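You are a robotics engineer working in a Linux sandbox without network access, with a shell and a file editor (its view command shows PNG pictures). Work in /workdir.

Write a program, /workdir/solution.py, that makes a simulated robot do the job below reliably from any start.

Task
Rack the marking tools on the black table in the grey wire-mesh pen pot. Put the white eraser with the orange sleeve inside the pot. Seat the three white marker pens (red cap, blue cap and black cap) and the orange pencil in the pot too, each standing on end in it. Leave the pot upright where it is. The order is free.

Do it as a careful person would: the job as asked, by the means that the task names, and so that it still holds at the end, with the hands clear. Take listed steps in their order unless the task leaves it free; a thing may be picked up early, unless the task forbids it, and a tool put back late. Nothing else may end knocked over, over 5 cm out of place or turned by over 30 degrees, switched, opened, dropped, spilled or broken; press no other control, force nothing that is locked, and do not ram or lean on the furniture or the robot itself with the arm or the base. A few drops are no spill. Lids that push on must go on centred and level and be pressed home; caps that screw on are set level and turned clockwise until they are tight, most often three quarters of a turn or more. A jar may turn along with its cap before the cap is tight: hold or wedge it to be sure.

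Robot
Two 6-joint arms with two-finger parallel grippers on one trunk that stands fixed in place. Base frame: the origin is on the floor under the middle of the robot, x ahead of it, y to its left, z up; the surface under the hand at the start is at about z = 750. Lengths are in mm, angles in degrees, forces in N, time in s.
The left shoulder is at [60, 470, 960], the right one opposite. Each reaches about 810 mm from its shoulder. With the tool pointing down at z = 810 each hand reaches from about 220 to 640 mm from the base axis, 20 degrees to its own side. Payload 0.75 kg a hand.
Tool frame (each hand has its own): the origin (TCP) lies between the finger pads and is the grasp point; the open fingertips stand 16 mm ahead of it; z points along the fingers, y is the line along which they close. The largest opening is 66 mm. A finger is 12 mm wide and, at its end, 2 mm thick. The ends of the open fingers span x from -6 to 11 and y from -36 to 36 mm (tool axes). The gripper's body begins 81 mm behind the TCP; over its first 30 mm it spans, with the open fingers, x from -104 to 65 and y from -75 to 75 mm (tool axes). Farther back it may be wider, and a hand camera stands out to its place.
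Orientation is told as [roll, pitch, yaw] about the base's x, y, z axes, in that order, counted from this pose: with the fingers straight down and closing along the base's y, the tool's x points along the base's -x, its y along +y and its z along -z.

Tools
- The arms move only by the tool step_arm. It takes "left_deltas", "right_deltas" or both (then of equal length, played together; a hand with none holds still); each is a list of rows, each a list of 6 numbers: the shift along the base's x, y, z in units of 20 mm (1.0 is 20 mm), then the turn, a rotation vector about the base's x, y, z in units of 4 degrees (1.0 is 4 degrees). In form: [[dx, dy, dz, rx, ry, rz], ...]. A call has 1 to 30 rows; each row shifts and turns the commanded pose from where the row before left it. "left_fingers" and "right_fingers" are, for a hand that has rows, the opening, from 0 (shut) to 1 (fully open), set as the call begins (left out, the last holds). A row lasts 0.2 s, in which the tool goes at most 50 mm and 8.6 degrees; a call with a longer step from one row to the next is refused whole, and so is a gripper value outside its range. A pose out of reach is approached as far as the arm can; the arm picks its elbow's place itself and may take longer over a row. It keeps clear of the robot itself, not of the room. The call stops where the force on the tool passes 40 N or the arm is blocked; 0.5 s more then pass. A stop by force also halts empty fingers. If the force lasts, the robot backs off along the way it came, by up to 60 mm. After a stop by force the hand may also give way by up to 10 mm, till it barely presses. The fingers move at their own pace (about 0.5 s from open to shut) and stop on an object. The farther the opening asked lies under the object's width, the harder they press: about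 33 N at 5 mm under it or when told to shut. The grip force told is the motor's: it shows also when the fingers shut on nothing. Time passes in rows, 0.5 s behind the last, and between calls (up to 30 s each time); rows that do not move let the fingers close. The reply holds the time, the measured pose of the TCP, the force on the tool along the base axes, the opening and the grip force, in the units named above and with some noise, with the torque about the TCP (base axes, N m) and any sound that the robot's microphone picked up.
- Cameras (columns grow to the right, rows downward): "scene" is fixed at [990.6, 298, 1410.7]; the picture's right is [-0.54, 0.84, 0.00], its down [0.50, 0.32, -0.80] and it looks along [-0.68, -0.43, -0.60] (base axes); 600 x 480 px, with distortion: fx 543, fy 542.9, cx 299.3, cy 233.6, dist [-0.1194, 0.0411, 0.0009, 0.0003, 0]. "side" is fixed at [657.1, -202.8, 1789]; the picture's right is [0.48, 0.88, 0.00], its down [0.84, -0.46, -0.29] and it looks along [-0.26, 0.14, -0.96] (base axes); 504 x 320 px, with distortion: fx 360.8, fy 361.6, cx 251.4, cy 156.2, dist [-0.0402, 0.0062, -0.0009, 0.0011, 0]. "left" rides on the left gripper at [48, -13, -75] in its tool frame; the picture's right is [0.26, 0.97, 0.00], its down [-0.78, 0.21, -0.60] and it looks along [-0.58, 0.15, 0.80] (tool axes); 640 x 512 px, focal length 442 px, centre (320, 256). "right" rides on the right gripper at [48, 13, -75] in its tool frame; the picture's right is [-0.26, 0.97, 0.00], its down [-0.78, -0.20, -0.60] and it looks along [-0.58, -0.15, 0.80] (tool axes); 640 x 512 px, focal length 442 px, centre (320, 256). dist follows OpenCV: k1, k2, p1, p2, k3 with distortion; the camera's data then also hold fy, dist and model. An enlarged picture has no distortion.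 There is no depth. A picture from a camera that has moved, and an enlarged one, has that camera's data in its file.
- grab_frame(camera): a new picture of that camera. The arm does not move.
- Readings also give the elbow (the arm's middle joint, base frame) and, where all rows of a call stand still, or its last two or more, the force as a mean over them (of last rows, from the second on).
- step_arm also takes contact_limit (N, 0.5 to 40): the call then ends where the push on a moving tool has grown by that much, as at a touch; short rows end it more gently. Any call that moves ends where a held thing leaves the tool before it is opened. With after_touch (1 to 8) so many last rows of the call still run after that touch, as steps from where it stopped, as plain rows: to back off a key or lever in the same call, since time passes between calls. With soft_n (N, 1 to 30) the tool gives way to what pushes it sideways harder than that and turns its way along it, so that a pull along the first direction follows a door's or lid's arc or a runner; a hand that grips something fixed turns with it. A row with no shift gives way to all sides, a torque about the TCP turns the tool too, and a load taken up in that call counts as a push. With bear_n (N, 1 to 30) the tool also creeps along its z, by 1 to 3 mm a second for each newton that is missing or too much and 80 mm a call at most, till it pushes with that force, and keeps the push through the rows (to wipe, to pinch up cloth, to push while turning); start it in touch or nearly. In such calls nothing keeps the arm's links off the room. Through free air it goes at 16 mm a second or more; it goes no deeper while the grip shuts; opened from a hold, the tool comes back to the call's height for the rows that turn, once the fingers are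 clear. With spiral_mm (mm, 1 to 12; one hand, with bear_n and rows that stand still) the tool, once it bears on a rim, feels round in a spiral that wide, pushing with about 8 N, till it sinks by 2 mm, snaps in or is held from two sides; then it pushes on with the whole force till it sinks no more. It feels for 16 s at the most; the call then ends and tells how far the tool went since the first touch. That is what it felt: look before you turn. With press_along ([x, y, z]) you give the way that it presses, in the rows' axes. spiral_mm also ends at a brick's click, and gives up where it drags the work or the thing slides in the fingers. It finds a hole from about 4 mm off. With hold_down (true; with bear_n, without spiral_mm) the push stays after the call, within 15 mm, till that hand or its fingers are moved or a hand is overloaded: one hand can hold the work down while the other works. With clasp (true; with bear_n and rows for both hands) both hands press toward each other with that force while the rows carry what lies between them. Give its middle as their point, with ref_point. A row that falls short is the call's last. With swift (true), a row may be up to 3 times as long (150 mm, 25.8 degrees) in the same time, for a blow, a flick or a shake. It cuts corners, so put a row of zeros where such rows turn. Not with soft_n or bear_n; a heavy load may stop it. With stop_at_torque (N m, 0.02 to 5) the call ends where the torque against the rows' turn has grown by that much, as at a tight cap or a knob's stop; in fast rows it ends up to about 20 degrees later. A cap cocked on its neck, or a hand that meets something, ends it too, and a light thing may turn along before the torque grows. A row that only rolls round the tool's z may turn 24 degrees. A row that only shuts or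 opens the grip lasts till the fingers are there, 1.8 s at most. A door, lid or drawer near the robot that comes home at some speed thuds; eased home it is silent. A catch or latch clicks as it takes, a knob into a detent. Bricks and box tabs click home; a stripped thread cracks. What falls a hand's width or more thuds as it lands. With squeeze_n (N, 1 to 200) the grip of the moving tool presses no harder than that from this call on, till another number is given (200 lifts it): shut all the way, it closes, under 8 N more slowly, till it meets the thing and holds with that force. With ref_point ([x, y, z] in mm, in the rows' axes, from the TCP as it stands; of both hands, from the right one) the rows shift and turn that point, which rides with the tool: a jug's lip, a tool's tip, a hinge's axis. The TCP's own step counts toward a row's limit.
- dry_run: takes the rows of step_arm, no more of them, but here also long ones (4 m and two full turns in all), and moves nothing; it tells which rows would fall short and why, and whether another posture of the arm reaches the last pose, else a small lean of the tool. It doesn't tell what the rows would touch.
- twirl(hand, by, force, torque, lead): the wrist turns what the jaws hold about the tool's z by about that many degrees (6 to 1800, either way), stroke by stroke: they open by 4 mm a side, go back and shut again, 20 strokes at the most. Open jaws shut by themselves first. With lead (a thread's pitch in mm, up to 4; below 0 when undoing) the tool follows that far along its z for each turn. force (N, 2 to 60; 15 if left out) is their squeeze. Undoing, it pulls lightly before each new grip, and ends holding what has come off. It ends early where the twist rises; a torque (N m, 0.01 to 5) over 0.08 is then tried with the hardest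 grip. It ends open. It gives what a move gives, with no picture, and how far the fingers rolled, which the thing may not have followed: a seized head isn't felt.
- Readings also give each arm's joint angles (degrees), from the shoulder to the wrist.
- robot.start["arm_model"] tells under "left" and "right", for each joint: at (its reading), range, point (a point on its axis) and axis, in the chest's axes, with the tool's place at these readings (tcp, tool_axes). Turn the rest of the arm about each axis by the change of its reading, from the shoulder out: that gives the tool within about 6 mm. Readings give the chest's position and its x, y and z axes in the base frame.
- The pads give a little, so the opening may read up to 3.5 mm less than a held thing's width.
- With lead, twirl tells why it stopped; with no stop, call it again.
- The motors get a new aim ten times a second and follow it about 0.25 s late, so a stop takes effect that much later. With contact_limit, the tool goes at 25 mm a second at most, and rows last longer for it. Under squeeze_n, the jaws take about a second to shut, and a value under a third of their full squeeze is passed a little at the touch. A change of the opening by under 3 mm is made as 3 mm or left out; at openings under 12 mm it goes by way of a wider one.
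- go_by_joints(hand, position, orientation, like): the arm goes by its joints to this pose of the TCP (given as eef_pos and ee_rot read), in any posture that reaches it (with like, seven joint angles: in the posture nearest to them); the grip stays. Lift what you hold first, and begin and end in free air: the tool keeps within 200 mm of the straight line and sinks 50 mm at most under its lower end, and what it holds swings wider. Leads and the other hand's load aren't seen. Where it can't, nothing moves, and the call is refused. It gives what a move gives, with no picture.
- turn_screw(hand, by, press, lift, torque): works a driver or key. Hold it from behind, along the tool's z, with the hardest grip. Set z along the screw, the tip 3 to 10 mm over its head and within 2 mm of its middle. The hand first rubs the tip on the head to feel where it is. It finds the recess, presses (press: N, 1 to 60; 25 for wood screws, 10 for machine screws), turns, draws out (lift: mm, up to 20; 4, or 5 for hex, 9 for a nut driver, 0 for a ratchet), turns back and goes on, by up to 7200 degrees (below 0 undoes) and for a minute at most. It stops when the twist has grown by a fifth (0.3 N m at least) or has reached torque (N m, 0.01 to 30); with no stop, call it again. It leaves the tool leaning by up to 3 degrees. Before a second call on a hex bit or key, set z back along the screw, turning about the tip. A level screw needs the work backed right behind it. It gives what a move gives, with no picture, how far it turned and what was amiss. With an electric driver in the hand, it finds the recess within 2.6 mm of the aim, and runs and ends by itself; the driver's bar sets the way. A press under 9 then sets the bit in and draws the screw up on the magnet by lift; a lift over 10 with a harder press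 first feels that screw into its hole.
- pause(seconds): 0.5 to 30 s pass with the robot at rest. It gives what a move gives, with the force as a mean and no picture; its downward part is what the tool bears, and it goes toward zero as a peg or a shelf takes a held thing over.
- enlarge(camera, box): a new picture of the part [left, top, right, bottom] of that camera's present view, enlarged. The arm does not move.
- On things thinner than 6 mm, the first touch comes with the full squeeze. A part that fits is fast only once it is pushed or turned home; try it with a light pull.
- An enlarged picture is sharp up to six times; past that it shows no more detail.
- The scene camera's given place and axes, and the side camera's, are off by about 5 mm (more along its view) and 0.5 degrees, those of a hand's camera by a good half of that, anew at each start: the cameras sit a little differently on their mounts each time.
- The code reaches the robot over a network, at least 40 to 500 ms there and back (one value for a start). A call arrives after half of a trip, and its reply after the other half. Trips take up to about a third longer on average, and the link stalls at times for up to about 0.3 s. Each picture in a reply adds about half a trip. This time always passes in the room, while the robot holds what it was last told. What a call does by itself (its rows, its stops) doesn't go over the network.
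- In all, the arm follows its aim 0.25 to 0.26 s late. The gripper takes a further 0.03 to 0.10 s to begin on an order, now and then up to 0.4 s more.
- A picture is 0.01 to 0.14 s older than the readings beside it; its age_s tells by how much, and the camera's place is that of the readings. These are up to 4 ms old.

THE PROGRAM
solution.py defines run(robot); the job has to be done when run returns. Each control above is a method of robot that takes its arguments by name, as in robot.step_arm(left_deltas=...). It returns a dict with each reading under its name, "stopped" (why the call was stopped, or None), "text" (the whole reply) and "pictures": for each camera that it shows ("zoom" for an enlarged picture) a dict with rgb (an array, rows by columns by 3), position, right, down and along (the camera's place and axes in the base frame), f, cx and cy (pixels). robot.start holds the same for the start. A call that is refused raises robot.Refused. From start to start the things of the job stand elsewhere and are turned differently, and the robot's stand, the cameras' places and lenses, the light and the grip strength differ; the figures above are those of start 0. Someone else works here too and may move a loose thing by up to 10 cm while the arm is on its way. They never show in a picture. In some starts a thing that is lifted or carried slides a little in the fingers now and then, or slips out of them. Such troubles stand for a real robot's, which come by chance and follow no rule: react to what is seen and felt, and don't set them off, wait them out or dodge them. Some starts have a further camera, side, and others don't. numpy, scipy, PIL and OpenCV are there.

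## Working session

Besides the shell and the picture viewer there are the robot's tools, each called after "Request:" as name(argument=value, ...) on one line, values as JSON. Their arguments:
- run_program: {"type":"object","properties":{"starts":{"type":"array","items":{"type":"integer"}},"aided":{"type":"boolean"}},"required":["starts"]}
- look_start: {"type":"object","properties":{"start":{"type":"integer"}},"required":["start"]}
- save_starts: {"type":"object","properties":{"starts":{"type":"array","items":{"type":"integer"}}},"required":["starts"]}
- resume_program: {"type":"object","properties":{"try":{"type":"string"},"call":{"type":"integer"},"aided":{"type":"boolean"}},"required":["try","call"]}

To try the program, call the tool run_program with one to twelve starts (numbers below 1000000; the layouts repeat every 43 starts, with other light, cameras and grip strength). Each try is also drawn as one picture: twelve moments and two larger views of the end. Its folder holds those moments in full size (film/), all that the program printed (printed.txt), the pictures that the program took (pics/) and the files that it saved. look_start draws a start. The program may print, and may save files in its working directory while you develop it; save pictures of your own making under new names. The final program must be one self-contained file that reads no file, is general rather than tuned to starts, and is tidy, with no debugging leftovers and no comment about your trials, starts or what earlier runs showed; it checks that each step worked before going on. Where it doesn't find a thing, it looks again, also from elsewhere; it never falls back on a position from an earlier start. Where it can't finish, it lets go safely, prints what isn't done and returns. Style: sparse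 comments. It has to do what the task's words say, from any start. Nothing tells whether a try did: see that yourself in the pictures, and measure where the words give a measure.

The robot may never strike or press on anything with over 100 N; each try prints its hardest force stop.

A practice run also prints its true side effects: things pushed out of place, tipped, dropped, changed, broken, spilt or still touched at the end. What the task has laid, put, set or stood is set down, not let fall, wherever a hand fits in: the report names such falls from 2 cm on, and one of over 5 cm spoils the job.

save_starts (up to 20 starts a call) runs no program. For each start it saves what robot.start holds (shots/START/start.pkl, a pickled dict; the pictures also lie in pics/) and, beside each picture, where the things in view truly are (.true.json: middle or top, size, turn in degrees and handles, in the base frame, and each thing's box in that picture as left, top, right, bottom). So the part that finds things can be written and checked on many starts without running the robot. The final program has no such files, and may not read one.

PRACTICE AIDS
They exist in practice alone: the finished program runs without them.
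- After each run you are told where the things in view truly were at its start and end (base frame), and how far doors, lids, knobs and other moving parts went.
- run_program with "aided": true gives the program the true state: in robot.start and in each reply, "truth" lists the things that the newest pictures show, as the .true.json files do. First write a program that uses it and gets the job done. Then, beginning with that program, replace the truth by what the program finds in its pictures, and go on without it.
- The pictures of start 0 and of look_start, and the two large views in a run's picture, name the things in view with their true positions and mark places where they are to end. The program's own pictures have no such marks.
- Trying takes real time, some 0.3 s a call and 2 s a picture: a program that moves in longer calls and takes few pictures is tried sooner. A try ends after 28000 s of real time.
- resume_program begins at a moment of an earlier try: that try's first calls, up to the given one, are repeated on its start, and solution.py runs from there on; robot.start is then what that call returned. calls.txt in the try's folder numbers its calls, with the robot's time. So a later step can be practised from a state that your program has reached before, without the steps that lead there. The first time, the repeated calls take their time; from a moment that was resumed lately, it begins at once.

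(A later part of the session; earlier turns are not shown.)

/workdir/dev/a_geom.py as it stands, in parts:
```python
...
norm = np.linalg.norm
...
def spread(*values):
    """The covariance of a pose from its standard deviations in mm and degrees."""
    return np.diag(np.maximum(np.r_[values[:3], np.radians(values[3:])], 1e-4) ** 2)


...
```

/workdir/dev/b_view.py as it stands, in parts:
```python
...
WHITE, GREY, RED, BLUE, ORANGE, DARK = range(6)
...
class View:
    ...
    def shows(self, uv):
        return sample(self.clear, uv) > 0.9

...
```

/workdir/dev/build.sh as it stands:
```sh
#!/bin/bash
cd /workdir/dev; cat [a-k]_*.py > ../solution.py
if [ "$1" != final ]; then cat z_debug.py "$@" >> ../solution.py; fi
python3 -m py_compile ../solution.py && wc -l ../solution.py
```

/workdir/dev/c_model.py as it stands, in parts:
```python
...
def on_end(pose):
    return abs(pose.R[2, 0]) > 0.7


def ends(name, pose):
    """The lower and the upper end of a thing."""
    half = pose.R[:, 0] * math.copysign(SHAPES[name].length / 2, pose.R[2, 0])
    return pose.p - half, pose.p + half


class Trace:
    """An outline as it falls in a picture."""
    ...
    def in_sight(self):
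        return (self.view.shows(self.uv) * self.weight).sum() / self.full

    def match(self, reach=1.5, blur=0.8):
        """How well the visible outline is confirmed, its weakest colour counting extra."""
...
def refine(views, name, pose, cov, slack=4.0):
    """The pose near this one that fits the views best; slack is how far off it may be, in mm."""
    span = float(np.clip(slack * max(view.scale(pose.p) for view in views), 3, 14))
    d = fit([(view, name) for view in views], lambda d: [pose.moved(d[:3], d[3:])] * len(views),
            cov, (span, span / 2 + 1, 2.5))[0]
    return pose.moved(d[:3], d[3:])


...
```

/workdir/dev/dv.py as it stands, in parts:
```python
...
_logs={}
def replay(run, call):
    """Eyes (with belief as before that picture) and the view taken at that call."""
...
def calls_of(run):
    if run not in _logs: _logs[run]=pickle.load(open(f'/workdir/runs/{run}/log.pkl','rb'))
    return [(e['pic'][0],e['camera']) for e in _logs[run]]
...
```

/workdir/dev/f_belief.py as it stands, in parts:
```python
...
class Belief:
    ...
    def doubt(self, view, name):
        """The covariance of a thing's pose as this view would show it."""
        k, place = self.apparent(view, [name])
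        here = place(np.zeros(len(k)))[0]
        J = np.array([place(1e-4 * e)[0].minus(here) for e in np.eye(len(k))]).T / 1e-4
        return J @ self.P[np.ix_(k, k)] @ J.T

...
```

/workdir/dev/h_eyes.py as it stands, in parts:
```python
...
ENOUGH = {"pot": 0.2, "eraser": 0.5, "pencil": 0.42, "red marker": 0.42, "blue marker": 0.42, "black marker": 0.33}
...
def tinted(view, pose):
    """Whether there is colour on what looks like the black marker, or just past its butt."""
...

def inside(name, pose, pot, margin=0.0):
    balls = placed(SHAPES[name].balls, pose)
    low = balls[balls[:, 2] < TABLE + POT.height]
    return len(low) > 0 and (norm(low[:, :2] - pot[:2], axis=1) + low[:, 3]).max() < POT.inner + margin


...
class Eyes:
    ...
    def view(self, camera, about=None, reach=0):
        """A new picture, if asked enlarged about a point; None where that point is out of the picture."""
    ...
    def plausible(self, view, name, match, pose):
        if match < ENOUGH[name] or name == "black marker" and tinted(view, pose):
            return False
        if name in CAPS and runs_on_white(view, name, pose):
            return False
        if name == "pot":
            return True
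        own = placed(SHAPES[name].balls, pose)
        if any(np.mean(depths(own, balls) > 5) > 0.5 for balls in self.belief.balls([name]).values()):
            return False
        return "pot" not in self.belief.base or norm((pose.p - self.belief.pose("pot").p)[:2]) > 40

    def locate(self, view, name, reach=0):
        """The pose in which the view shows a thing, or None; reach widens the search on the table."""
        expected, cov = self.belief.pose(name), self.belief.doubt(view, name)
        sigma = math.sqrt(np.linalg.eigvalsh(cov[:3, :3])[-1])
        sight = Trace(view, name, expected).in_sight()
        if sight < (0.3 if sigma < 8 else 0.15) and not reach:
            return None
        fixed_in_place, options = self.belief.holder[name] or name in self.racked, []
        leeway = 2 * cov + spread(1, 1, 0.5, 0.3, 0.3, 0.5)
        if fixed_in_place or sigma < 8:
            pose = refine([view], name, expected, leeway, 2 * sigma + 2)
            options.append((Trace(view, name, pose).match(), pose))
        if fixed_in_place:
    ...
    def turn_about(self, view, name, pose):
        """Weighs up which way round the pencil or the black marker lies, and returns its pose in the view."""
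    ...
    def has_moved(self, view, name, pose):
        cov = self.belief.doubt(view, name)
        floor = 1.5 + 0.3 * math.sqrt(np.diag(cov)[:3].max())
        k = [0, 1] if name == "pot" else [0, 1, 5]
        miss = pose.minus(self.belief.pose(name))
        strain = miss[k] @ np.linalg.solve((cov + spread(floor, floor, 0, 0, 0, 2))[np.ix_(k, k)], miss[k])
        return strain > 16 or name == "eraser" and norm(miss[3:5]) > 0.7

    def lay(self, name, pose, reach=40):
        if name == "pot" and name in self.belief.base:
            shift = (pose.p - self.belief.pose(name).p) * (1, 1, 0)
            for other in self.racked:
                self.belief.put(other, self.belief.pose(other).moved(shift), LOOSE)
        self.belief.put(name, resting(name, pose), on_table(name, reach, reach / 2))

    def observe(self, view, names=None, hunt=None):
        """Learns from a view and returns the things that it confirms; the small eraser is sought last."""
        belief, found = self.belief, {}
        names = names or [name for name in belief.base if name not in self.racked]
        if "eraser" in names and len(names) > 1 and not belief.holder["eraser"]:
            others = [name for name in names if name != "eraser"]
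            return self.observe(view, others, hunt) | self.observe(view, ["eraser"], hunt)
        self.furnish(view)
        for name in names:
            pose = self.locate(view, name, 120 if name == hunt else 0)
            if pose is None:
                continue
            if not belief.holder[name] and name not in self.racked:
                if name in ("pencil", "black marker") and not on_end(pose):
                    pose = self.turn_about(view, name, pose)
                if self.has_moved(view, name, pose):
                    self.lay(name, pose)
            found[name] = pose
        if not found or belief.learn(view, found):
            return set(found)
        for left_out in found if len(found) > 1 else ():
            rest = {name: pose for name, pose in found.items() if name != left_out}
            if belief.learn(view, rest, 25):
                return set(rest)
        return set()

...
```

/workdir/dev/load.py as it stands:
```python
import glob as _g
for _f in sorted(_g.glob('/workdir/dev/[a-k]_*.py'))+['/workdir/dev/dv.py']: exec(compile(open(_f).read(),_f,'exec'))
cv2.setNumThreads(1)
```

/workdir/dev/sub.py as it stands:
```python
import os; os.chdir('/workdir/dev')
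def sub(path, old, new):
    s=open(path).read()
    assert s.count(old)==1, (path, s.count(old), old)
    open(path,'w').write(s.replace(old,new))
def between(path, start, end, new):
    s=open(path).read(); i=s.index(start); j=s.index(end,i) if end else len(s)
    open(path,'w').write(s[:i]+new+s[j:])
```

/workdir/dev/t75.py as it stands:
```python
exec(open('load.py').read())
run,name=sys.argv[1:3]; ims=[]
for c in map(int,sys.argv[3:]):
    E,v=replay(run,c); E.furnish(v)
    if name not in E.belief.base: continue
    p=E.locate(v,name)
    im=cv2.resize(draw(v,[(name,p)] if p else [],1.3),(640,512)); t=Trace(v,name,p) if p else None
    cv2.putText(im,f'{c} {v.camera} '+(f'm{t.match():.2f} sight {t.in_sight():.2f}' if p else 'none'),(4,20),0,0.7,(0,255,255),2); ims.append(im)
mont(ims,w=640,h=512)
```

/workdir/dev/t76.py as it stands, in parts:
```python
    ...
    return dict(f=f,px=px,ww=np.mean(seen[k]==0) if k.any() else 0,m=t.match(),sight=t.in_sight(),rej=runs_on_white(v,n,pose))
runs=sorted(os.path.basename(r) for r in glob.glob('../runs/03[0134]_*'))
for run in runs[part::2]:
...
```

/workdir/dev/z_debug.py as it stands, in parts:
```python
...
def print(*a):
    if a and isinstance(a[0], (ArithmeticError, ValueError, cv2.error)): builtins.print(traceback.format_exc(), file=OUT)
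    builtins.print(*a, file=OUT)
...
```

```bash
cd /workdir/dev && cat j_job.py | head -420
```

```text
# ---------------------------------------------------------------- the job

ORDER = ["eraser", "red marker", "blue marker", "black marker", "pencil"]
ATTEMPTS = 14
FALLBACKS = {"pot": ("pot", "stand", "lay"), "stand": ("stand", "lay"), "lay": ("lay", "stand"),
             "regrip": ("lay", "pot")}


def nearer_hand(point):
    return min(HANDS, key=lambda hand: norm(SHOULDER[hand] - point))


class Job:
    def __init__(self, robot):
        self.robot, self.belief = robot, Belief()
        self.arms = Arms(robot, self.belief)
        self.eyes = Eyes(robot, self.belief, self.arms)
        self.racked, self.unconfirmed, self.last_held = self.eyes.racked, set(), {}
        self.parked = {hand: self.eyes.parking(hand) for hand in HANDS}
        self.calibrated, self.waiting, self.exit, self.goal = set(), set(), {}, {}
        self.failed, self.bumps = ({name: [] for name in TOOLS} for _ in range(2))
        self.relays, self.attempts, self.put_off, self.doubts = (dict.fromkeys(TOOLS, 0) for _ in range(4))
        self.pot_missed = 0

    def held(self, hand):
        return next((name for name, holder in self.belief.holder.items() if holder == hand), None)

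    def slipped(self, hand, name):
        return self.arms.opening[hand] < 0.45 * grip_width(name, self.belief.own_pose(name))

    def planner(self, name):
        return Planner(self.eyes, name, self.bumps[name], self.doubts[name] > 0)

    def travel(self, hand, goal, opening=None):
        if goal is None:
            raise Setback(f"the {hand} arm can't get there")
        arms, name = self.arms, self.held(hand)
        carried = placed(SHAPES[name].balls, self.belief.own_pose(name)) if name else None
        for slowness in (1, 1.5, 2.5, 4):
            lift = route(self.belief, hand, goal, Room(self.belief, [name]), carried)
            stopped = arms.swing(hand, goal, lift, slowness, opening)
            if not stopped or "force" not in stopped:
                break
        if stopped:
            raise Setback(f"the {hand} arm stopped: {stopped}")
        if hand in arms.adrift or np.abs(goal - self.belief.q[hand]).max() > rad(1.8):
            self.attempt(arms.jump, hand, solve(hand, arms.command[hand]))

    def park(self, *hands):
        for hand in hands:
            if np.abs(self.belief.q[hand] - self.parked[hand]).max() > rad(6):
                self.travel(hand, self.parked[hand])

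    def look_at(self, hand, target, azimuth, tilt, distance, **wishes):
        q = viewpoint(self.belief, hand, target, azimuth, rad(tilt), distance, **wishes)
        self.travel(hand, q, FULL_OPENING)

    def use(self, hand):
        """Clears the other arm away; the first time, looks from several sides to learn how this one truly stands."""
        belief = self.belief
        self.park(*(other for other in HANDS if other != hand))
        if hand in self.calibrated or "pot" not in belief.base:
            return
        handy = SHOULDER[hand] + vec(330, -200 * SIDE[hand], 0)
        places = [belief.pose(name).p for name in belief.base if name not in self.racked]
        target = np.mean(sorted(places, key=lambda place: norm(place - handy))[:2] + [belief.pose("pot").p], 0)
        outward = heading(target - SHOULDER[hand])
        for turn, tilt, distance, rolled in ((0, 10, 380, False), (60, 20, 300, False), (-60, 20, 300, False),
                                             (-50, 40, 330, True), (50, 40, 330, True)):
            q = viewpoint(belief, hand, target, outward + rad(turn), rad(tilt), distance, rolled)
            if q is not None:
                self.travel(hand, q, FULL_OPENING)
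                self.eyes.observe(self.eyes.view(hand))
        self.calibrated.add(hand)

    def missing(self):
        return [name for name in SHAPES if name not in self.belief.base]

    def survey(self):
        self.park(*HANDS)
        views = [self.eyes.view(camera) for camera in self.eyes.fixed]
        for view in views if self.belief.base else ():
            self.eyes.observe(view)
        self.eyes.discover(views, self.missing())
        self.eyes.map_table(views[0])
        return views

    def sweep(self, name):
        """Searches the table closer up: with the fixed cameras, then with those of the empty hands."""
        belief, eyes = self.belief, self.eyes
        spots = [vec(x, y, TABLE) for y in (0, 230, -230, 440, -440) for x in (330, 520, 700)]
        for camera in sorted(eyes.fixed, reverse=True):
            for spot in spots:
                view = name not in belief.base and eyes.view(camera, spot, 190)
                if view:
                    eyes.discover([view], self.missing(), spot, 130, 2)
        for spot in sorted(spots, key=lambda spot: spot[1] < 0):
            hand = "left" if spot[1] >= 0 else "right"
            if name not in belief.base and not self.held(hand):
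                self.use(hand)
                self.look_at(hand, spot, heading(spot - SHOULDER[hand]), 10, 380)
                eyes.discover([eyes.view(hand)], self.missing(), spot, 220, 4)

    def find(self, name):
        """Looks for a thing on the table and, if it left the fingers near the pot, in there or upright beside it."""
        belief = self.belief
        self.survey()
        last = self.last_held.get(name)
        if name not in belief.base and last and norm((last.p - belief.pose("pot").p)[:2]) < 200:
            hand = nearer_hand(belief.pose("pot").p)
            self.use(hand)
            self.rack(hand, name, last)
            if name not in belief.base and name != "eraser":
                spot = vec(*ends(name, last)[0][:2], TABLE + 60)
                self.look_at(hand, spot, heading(spot - SHOULDER[hand]), 25, 320)
                self.eyes.discover_upright(self.eyes.views(spot, 160, hand), name, spot)
        if name not in belief.base:
            self.sweep(name)
        if name not in belief.base and last and inside(name, last, belief.pose("pot").p, 6):
            belief.put(name, last, LOOSE)
            self.racked.append(name)
            self.unconfirmed.add(name)
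        if name not in belief.base:
            self.eyes.ruled_out[name].clear()
            self.waiting.add(name)
            for other in TOOLS if name == "pot" else [name]:
                self.attempts[other] += ATTEMPTS // 4
            raise Setback(f"the {name} can't be found")

    def look_over(self, hand, name, azimuth):
        """Makes sure from above where a thing lies."""
        belief, eyes = self.belief, self.eyes
        self.use(hand)
        for turn, distance in ((0, 240), (60, 320)):
            pose = belief.pose(name)
            self.look_at(hand, pose.p, azimuth + rad(turn), 10, distance, watched=pose(SHAPES[name].balls[::2, :3]))
            if name in eyes.observe(eyes.view(hand), hunt=name):
                eyes.sightings[name].append(belief.pose(name).p)
                return
        eyes.lose(name)
        raise Setback(f"the {name} isn't where it was")

    def approach(self, name):
        """Chooses a hand and a grasp that still fit after a near look."""
        for _ in range(4):
            planned = self.belief.pose(name)
            hand, grasp = self.planner(name).grasp(self.failed[name], self.relays[name])
            hand = hand or nearer_hand(planned.p)
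            self.look_over(hand, name, heading(-grasp.tool(planned).R[:, 0] if grasp else planned.p - SHOULDER[hand]))
            if not differs(self.belief.pose(name), planned, 7, 6):
                if grasp:
                    return hand, grasp
                self.waiting.add(name)
                self.put_off[name] += 1
                if self.put_off[name] % 3 == 0:
                    self.eyes.lose(name, for_good=True)
                raise Setback(f"there is no way to take the {name} now")
        raise Setback(f"the {name} keeps moving")

    def pick(self, hand, grasp):
        belief, arms, name = self.belief, self.arms, grasp.name
        planned = belief.pose(name)

        def tool(height):
            return grasp.tool(belief.pose(name)).moved(height * UP)

        self.travel(hand, belief.joints(hand, tool(60)), grasp.opening)
        self.exit[hand] = tool(60)
        self.failed[name].append(tool(0))
        for height, within in ((60, 6), (18, 2.5)):
            arms.go(hand, tool(height), within)
            seen = self.eyes.confirm(hand, name)
            if not seen or differs(belief.pose(name), planned, 10, 10):
                if not seen:
                    self.eyes.lose(name)
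                raise Setback(f"the {name} isn't where it was")
        arms.go(hand, tool(10), 2.0, pace=5)
        if on_end(planned):
            arms.go(hand, tool(0), 2.5, pace=3)
        else:
            arms.touch_down(hand, tool(0))
        if belief.tool(hand).p[2] > tool(5).p[2]:
            raise Setback(f"the fingers don't get down beside the {name}")
        if not -5 < arms.grip(hand, 0) - grasp.width < 5:
            arms.grip(hand, max(grasp.opening, arms.opening[hand] + 8))
            if sum(norm(other.p - planned.p) < 90 for other in self.failed[name]) >= 3:
                self.failed[name].clear()
                self.eyes.lose(name, for_good=True)
            raise Setback(f"the fingers missed the {name}")
        belief.put(name, squared(grasp.grip), HELD, hand)
        self.goal[name] = grasp.goal
        self.failed[name].pop()
        arms.go(hand, belief.tool(hand).moved(20 * UP), 20, pace=5)
        self.leave(hand)

    def leave(self, hand):
        """Goes back up the way the hand came down."""
        if hand in self.exit:
            self.arms.go(hand, self.exit[hand], 15, pace=8)
            del self.exit[hand]

    def inspect(self, hand, name):
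        """Looks at the held thing and its surroundings from all cameras; returns what they confirm."""
        belief = self.belief
        if self.slipped(hand, name):
            raise Setback(f"the {name} has slipped out")
        about, pot = belief.pose(name).p, belief.pose("pot").p
        over_pot = norm((about - pot)[:2]) < 100
        if over_pot:
            belief.loosen("pot", on_table("pot", 0.7, 0))
        views = self.eyes.views((about + pot + 50 * UP) / 2 if over_pot else about, 140, hand)
        seen = self.eyes.check_grip(views, name)
        for other in self.racked if over_pot else ():
            self.eyes.check_racked(views, other)
        return seen

    def choose_placing(self, hand, name):
        planner, options = self.planner(name), []
        for goal in FALLBACKS[self.goal[name]]:
            if goal != "stand" or name == "eraser":
                options.append(planner.placing(hand, self.belief.own_pose(name), goal))
                if options[-1].cost < 9 + self.attempts[name]:
                    break
        best = min(options, key=lambda placing: placing.cost)
        if best.pose is None:
            raise Setback(f"there is no place for the {name}")
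        return best

    def deliver(self, hand, name):
        """Takes a held thing to the pot, or to a place on the table from which it is better taken."""
        belief = self.belief
        self.inspect(hand, name)
        vouched = False
        for _ in range(5):
            placing, grip, pot = self.choose_placing(hand, name), belief.own_pose(name), belief.pose("pot").p
            top = 60 if placing.goal != "pot" else 120 if name == "eraser" else 150
            contents = {other: belief.pose(other) for other in self.racked}
            self.travel(hand, belief.joints(hand, placing.tool(grip, top)))
            seen = self.inspect(hand, name)
            if placing.goal == "pot" and "pot" not in seen and not vouched:
                self.hunt_pot(name)
                vouched = True
                continue
            if placing.goal == "pot" and self.in_doubt(name, name in seen):
                continue
            shift = (belief.pose("pot").p - pot) * (1, 1, 0)
            stirred = any(differs(belief.pose(other), pose.moved(shift), 5, 8) for other, pose in contents.items())
            if norm(shift) < 6 and not stirred and not differs(belief.own_pose(name), grip, 6, 7):
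                placing.pose = placing.pose.moved(shift * (placing.goal == "pot"))
                return self.lower(hand, name, placing, top)
        raise Setback(f"the {name} or the pot doesn't keep still")

    def in_doubt(self, name, seen):
        """Whether the grip is too unsure for the pot; a better view is then sought, and failing that a new grip."""
        before = self.doubts[name]
        if before > 2 or seen and (before or self.eyes.foot_doubt(name) < 2.2):
            return False
        self.doubts[name] += 1
        if before == 1:
            self.goal[name] = "regrip"
        return True

    def hunt_pot(self, held):
        """Looks for the pot with the arms out of the way; if that fails twice, the held thing is to be laid down."""
        self.park(*HANDS)
        views = [self.eyes.view(camera) for camera in self.eyes.fixed]
        if not self.eyes.see_pot(views):
            self.eyes.discover(views, ["pot"])
            self.pot_missed += 1
            if self.pot_missed > 1:
                self.goal[held] = "lay"
            raise Setback("the pot isn't where it was")

    def looks_into_pot(self, hand):
        """Looks down from one side after another, and yields the views of each look that shows the pot."""
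        for turn in (0, 70, -70):
            middle = self.belief.pose("pot").p + 70 * UP
            self.look_at(hand, middle, heading(middle - SHOULDER[hand]) + rad(turn), 15, 260)
            views = self.eyes.views(middle, 100, hand)
            if self.eyes.see_pot(views):
                self.pot_missed = 0
                yield views

    def watch(self, hand, name, placing):
        """Checks on the way down that the thing and the pot have kept their places."""
        belief = self.belief
        grip, pot = belief.own_pose(name), belief.pose("pot").p
        belief.loosen(name, HELD / 9)
        if name not in self.eyes.observe(self.eyes.view(hand)):
            self.inspect(hand, name)
        shift = (belief.pose("pot").p - pot) * (1, 1, 0)
        if norm(shift) > 6 or differs(belief.own_pose(name), grip, 8, 8):
            raise Setback(f"the {name} or the pot has shifted")
        placing.pose = placing.pose.moved(shift)

    def lower(self, hand, name, placing, top):
        belief, arms = self.belief, self.arms

        def tool(height):
            return placing.tool(belief.own_pose(name), height)

        self.exit[hand] = tool(top)
        for height in [h for h in (top - 8, 110, 82, 45, 12) if h < top - 5]:
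            foot = foot_of(name, belief.own_pose(name))[0]
            miss = arms.go(hand, tool(height), 2.0, (foot, PINCH), 8)
            if miss > 5 or miss > 2 and arms.borne[hand] > BEARING:
                self.bumps[name].append((*(belief.tool(hand)(foot) - 5 * UP), 5))
                raise Setback(f"something is in the way of the {name}")
            if height in (110, 45) and placing.goal == "pot":
                self.watch(hand, name, placing)
        arms.go(hand, tool(-1.5), 20, pace=3)
        if placing.goal == "pot" and name in CAPS and belief.tool(hand).p[2] > tool(2.5).p[2]:
            # Short of the floor, the cap may be resting on the rim.
            placing.pose = placing.pose.moved(3 * unit((belief.pose("pot").p - placing.pose.p) * (1, 1, 0)))
            for height in (9, -1.5):
                arms.go(hand, tool(height), 20, pace=3)
        pose = self.last_held[name] = belief.pose(name)
        arms.grip(hand, max(grip_width(name, belief.own_pose(name)) + (5 if name == "eraser" else 8), 15))
        if placing.goal == "pot":
            belief.put(name, pose, LOOSE)
            belief.loosen("pot", on_table("pot", 1.5, 0))
        else:
            self.eyes.lay(name, pose, 4)
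            self.relays[name] += placing.goal == "lay"
        arms.go(hand, belief.tool(hand).moved(placing.way * 25), 20, pace=4)
        self.leave(hand)
        if placing.goal == "pot":
            self.rack(hand, name, pose)

    def rack(self, hand, name, pose):
        """Looks into the pot, notes how everything in it stands, and counts this thing as racked if it is there."""
        belief, eyes, seen = self.belief, self.eyes, set()
        belief.put(name, pose, LOOSE)
        self.racked.append(name)
        try:
            for views in self.looks_into_pot(hand):
                for other in self.racked:
                    afresh = other == name or other in self.unconfirmed
                    if other not in seen and eyes.check_racked(views, other, afresh) > SEEN_IN_POT:
                        seen.add(other)
                self.unconfirmed -= seen
                if name in seen:
                    break
        finally:
            if name not in seen:
                belief.drop(self.racked.pop())

    def recover(self):
        """Brings the hands back into free air and notes what has been lost."""
        self.belief.loosen("pot", on_table("pot", 2.5, 0))
        for hand in HANDS:
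            self.arms.rest(hand)
            name = self.held(hand)
            if name and self.slipped(hand, name):
                self.last_held[name] = self.belief.pose(name)
                self.belief.drop(name)
            self.leave(hand)

    def start_afresh(self):
        """Forgets how the arms truly stand and where exactly the things lie."""
        belief = self.belief
        self.park(*HANDS)
        belief.forget_arms()
        self.calibrated.clear()
        for name in TOOLS:
            if name in belief.base and name not in self.racked:
                self.eyes.lay(name, belief.pose(name))
        self.eyes.see_pot(self.survey())

    def let_go(self, hand, name):
        """Lays down a thing that can't be racked."""
        self.goal[name] = "lay"
        for _ in range(2):
            if self.held(hand) and not self.attempt(self.deliver, hand, name):
                self.attempt(self.recover)
        if self.held(hand):
            tool = self.exit[hand] = self.belief.tool(hand)
            balls = np.vstack([placed(finger_points(20), tool), *self.eyes.shapes([name])])
            self.attempt(self.arms.go, hand, tool.moved(UP * (TABLE - (balls[:, 2] - balls[:, 3]).min())), 20)
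            self.arms.grip(hand, self.arms.opening[hand] + 10)
            self.belief.drop(name)
            self.leave(hand)

    def advance(self, name):
        """One pick and one placing that bring a thing nearer to the pot."""
        if self.pot_missed > 1 and "pot" in self.belief.base and not any(self.belief.holder.values()):
            hand = nearer_hand(self.belief.pose("pot").p)
            self.use(hand)
            if not any(self.looks_into_pot(hand)):
                self.belief.drop("pot")
        for needed in ("pot", name):
            if needed not in self.belief.base:
                self.find(needed)
        if name not in self.racked:
            if not self.belief.holder[name]:
                self.pick(*self.approach(name))
            self.deliver(self.belief.holder[name], name)
            self.waiting.clear()

    def begin(self):
        for hand in HANDS:
            self.attempt(self.arms.jump, hand, self.parked[hand])
        for view in self.survey():
            self.eyes.observe(view, [name for name in TOOLS if name in self.belief.base])
            self.eyes.remember(view)

    def take_stock(self):
        """With the hands clear, makes sure that nothing counted as racked lies on the table."""
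        belief, eyes = self.belief, self.eyes
        self.park(*HANDS)
        for name in eyes.strays(eyes.view("scene")):
            if eyes.check_racked(eyes.views(belief.pose("pot").p + 70 * UP, 100), name) < 0.45:
                self.racked.remove(name)
                belief.drop(name)

    def attempt(self, step, *arguments):
        try:
            step(*arguments)
```

```bash
cd /workdir/dev && cat j_job.py | tail -n +421
```

```text
        except (Setback, self.robot.Refused, ArithmeticError, ValueError, cv2.error) as trouble:
            print(trouble)
            return False
        return True

    def next_thing(self):
        left = [name for name in ORDER if name not in self.racked and self.attempts[name] < ATTEMPTS]
        return min(left, key=lambda name: (not self.belief.holder.get(name), name in self.waiting), default=None)

    def run(self):
        self.attempt(self.begin)
        setbacks = 0
        while self.next_thing():
            name = self.next_thing()
            self.attempts[name] += 1
            setbacks = 0 if self.attempt(self.advance, name) else setbacks + 1
            if setbacks:
                self.attempt(self.recover)
            if setbacks and setbacks % 3 == 0 and "pot" in self.belief.base and not any(self.belief.holder.values()):
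                self.attempt(self.start_afresh)
            if self.belief.holder.get(name) and self.attempts[name] >= ATTEMPTS:
                self.attempt(self.let_go, self.belief.holder[name], name)
            if not self.next_thing() and "pot" in self.belief.base:
                self.attempt(self.take_stock)
        if "pot" not in self.belief.base:
            print("Not done: the pot can't be found standing upright, so nothing is known to be racked in it.")
            return
        for name in ORDER:
            if name not in self.racked:
                print(f"Not done: the {name} isn't in the pot.")
            elif name in self.unconfirmed:
                print(f"The {name} was let go in the pot, but couldn't be seen there.")


def run(robot):
    Job(robot).run()
```

```bash
cd /workdir/dev && python3 - <<'EOF'
from sub import *
sub('h_eyes.py','''def inside(name, pose, pot, margin=0.0):''','''def mere_glare(view, pose):
    """Whether what looks like the black marker lies in a white patch and lacks its dark ends."""
    trace = Trace(view, "black marker", pose)
    votes, seen = trace.votes()
    barrel, dark = (trace.layer == WHITE) & (view.shows(trace.uv) * trace.weight > 0.5), trace.layer == DARK
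    return (seen[barrel] == 0).sum() > 0.4 * barrel.sum() and votes[dark] @ seen[dark] <= 0.35 * seen[dark].sum()


def inside(name, pose, pot, margin=0.0):''')
sub('h_eyes.py','''        if match < ENOUGH[name] or name == "black marker" and tinted(view, pose):''','''        if match < ENOUGH[name] or name == "black marker" and (tinted(view, pose) or mere_glare(view, pose)):''')
sub('h_eyes.py','''        expected, cov = self.belief.pose(name), self.belief.doubt(view, name)
        sigma = math.sqrt(np.linalg.eigvalsh(cov[:3, :3])[-1])
        sight = Trace(view, name, expected).in_sight()''','''        expected, cov = self.belief.pose(name), self.belief.doubt(view, name)
        sigma, sight = widest(cov), Trace(view, name, expected).in_sight()''')
sub('h_eyes.py','''def inside(name, pose, pot, margin=0.0):''','''def widest(cov):
    return math.sqrt(np.linalg.eigvalsh(cov[:3, :3])[-1])


def inside(name, pose, pot, margin=0.0):''')
sub('h_eyes.py','''            if not belief.holder[name] and name not in self.racked:
                if name in ("pencil", "black marker") and not on_end(pose):
                    pose = self.turn_about(view, name, pose)
                if self.has_moved(view, name, pose):
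                    self.lay(name, pose)
''','''            if not belief.holder[name] and name not in self.racked:
                unsure = name not in ("pot", hunt) and widest(belief.doubt(view, name)) >= 8
                if unsure and norm(pose.p - belief.pose(name).p) > 30 and self.has_moved(view, name, pose):
                    continue
                if name in ("pencil", "black marker") and not on_end(pose):
                    pose = self.turn_about(view, name, pose)
                if self.has_moved(view, name, pose):
                    self.lay(name, pose)
''')
EOF
python3 t75.py 034_start127929 "black marker" 79 168 247 250 252 266 270 281 283; grep -n "def twin" -A8 *.py | head -20; grep -n "def minus" -A8 a_geom.py
```

```text
d_search.py:136:def twin(name, pose):
d_search.py-137-    """The pose end for end that is easily mistaken for this one."""
d_search.py-138-    return pose @ Pose(({"black marker": -41.0, "pencil": -1.5, "eraser": -23.0}[name], 0, 0), rot_z(math.pi))
d_search.py-139-
d_search.py-140-
d_search.py-141-def strip(view, pose, x0, x1, ys, name=None):
d_search.py-142-    """Colours along lines beside a thing's axis; with its name, only where nothing is in front."""
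d_search.py-143-    side = unit(np.cross(pose.R[:, 0], pose.p - view.pose.p))
d_search.py-144-    points = pose.p + np.linspace(x0, x1, 12)[None, :, None] * pose.R[:, 0] + ys[:, None, None] * side
--
t51.py:3:src=open('d_search.py').read(); src=src[src.index('def eraser_places'):src.index('def twin')]
t51.py-4-old='out[-1] += sorted(guesses, key=lambda guess: -agreement([view], "eraser", guess, 2.5))[:2]'
t51.py-5-assert old in src
t51.py-6-v1=src.replace(old,"""guesses = sorted(guesses, key=lambda guess: -agreement([view], "eraser", guess, 4))[:4]
t51.py-7-                guesses = [guess.moved((*shift, 0)) for guess in guesses for shift in grid(4, 4)]
t51.py-8-                """+old)
t51.py-9-v2=src.replace(old,"""guesses = [guess.moved((*shift, 0)) for guess in guesses for shift in grid(4, 4)[[1, 3, 4, 5, 7]]]
t51.py-10-                """+old)
t51.py-11-v3=src.replace(old,"""guesses = [guess.moved((*shift, 0)) for guess in guesses for shift in grid(4, 4)]
91:    def minus(self, other):
92-        return np.r_[self.p - other.p, turn_of(self.R @ other.R.T)]
93-
94-    def toward(self, other, share):
95-        d = other.minus(self) * share
96-        return self.moved(d[:3], d[3:])
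97-
98-
99-def differs(a, b, shift, degrees):
```

View /tmp/a.jpg

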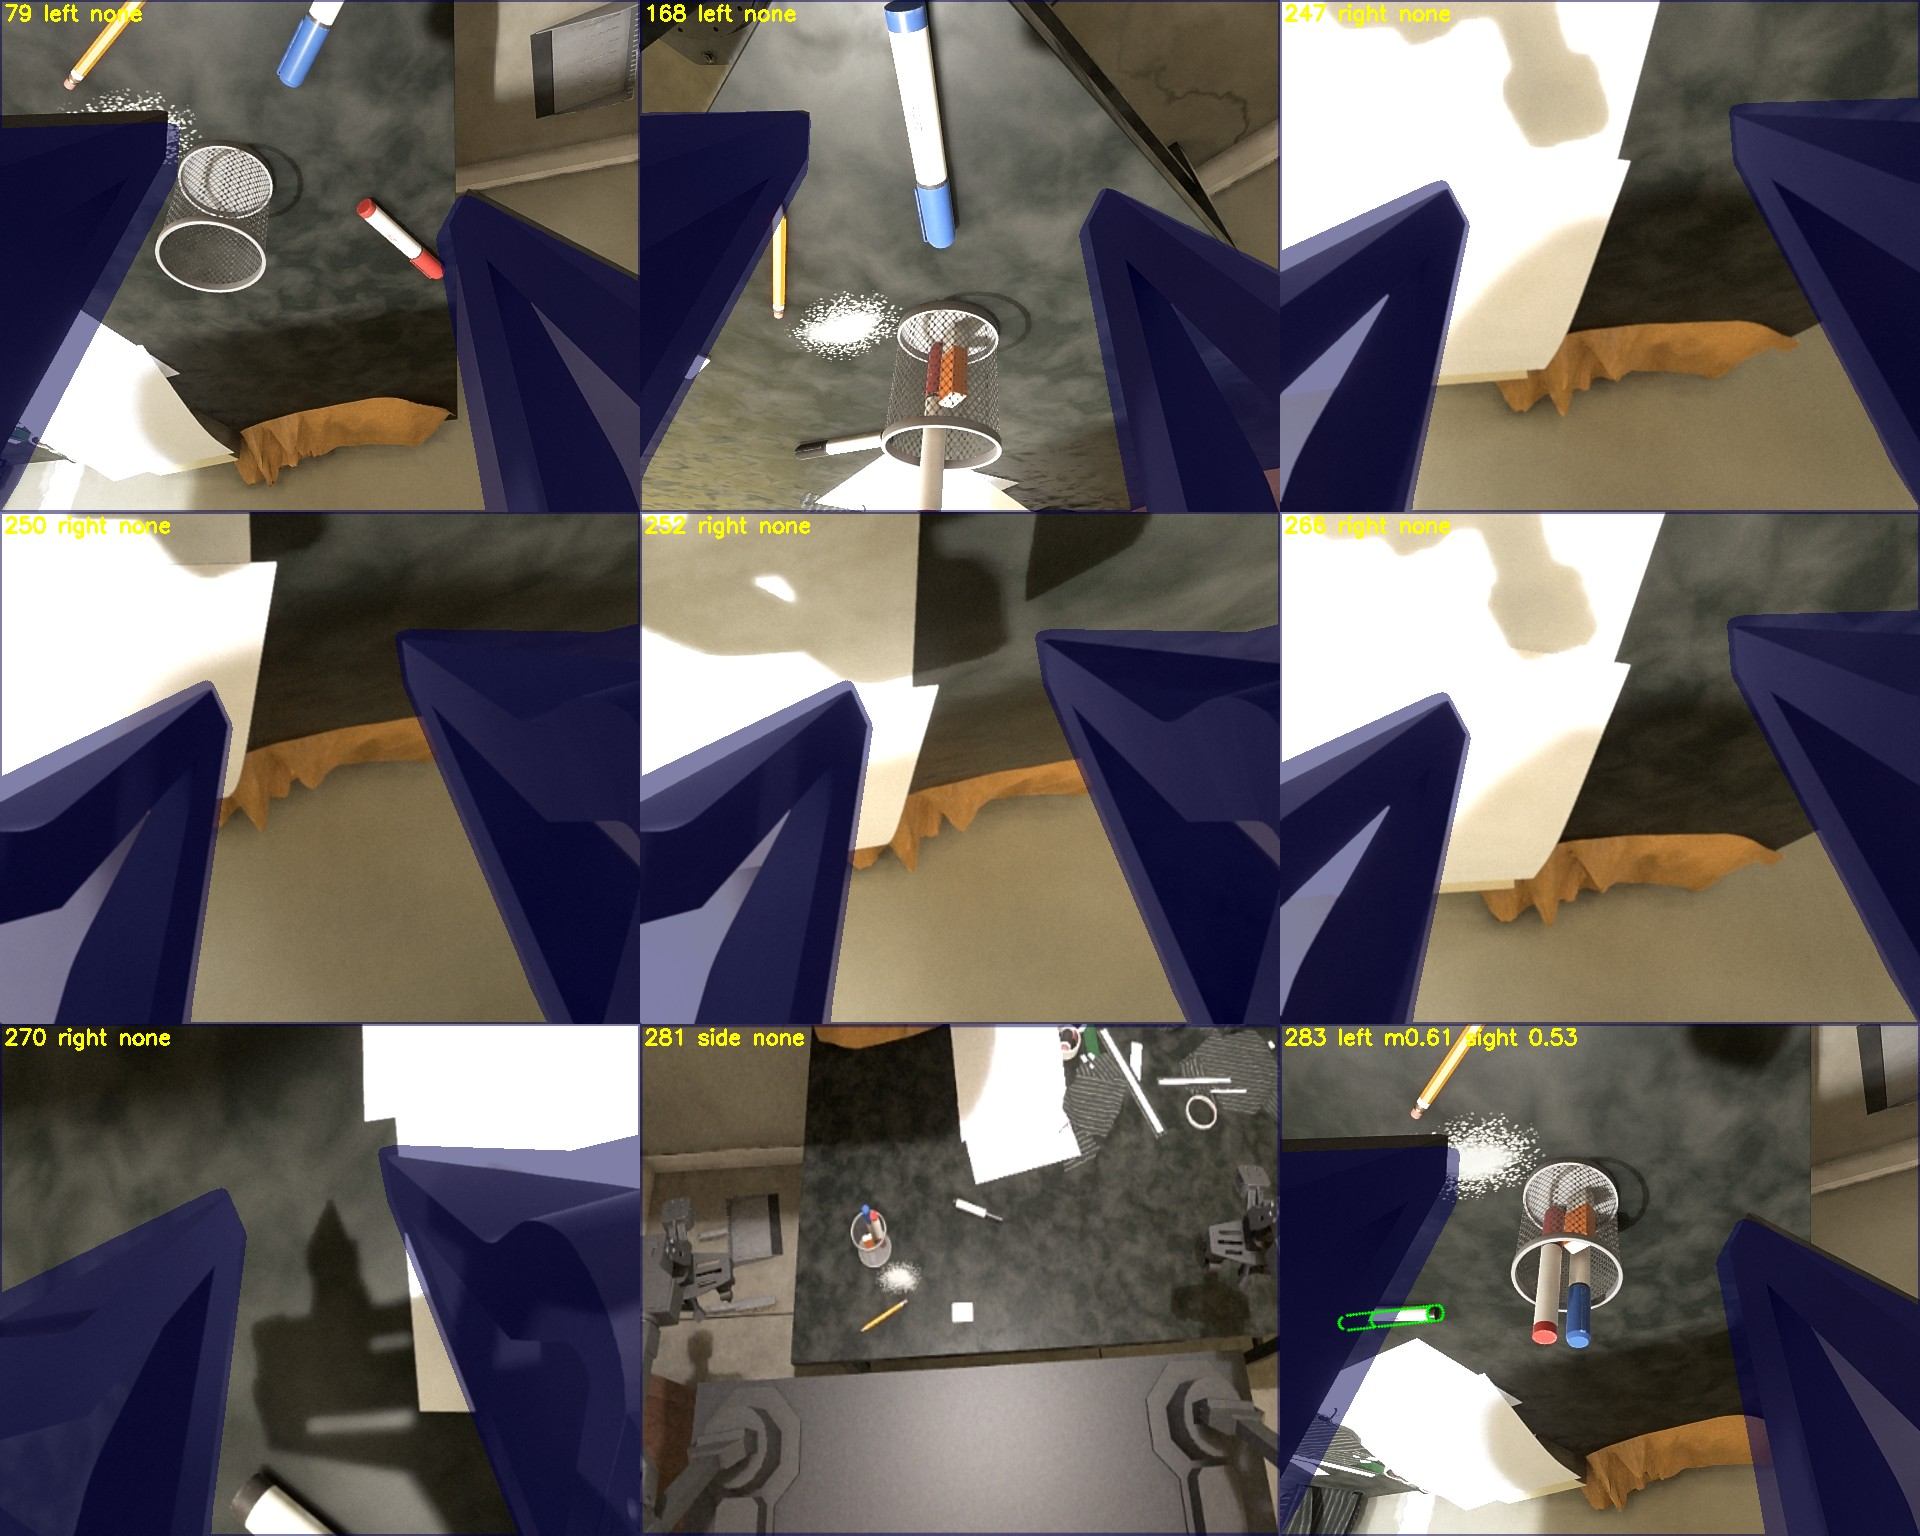

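```bash
cd /workdir/dev && cat > t79.py <<'EOF'
exec(open('load.py').read())
part=int(sys.argv[1]); n='black marker'; tot=0
runs=sorted(os.path.basename(r) for r in glob.glob('../runs/03[0134]_*'))
for run in runs[part::2]:
    if run.endswith('127929'): continue
    for c,cam in calls_of(run)[::2]:
        E,v=replay(run,c); B=E.belief
        if n not in B.base or B.holder[n] or n in E.racked: continue
        if Trace(v,n,B.pose(n)).in_sight()<.3: continue
        sig=widest(B.doubt(v,n))
        if sig>8: continue
        p=refine([v],n,B.pose(n),2*B.doubt(v,n)+spread(1,1,.5,.3,.3,.5),2*sig+2)
        m=Trace(v,n,p).match()
        if m>.33:
            tot+=1
            if mere_glare(v,p): print(run,c,cam,p.p.round(),'m %.2f'%m)
    _logs.clear()
print('total',tot)
EOF
(python3 t79.py 0 > /tmp/o0.txt 2>&1 & python3 t79.py 1 > /tmp/o1.txt 2>&1; wait); cat /tmp/o0.txt /tmp/o1.txt; ./build.sh
```

```text
033_start843119 97 side [389. 156. 759.] m 0.40
033_start843119 137 side [389. 156. 759.] m 0.36
total 241
total 292
2442 ../solution.py
```

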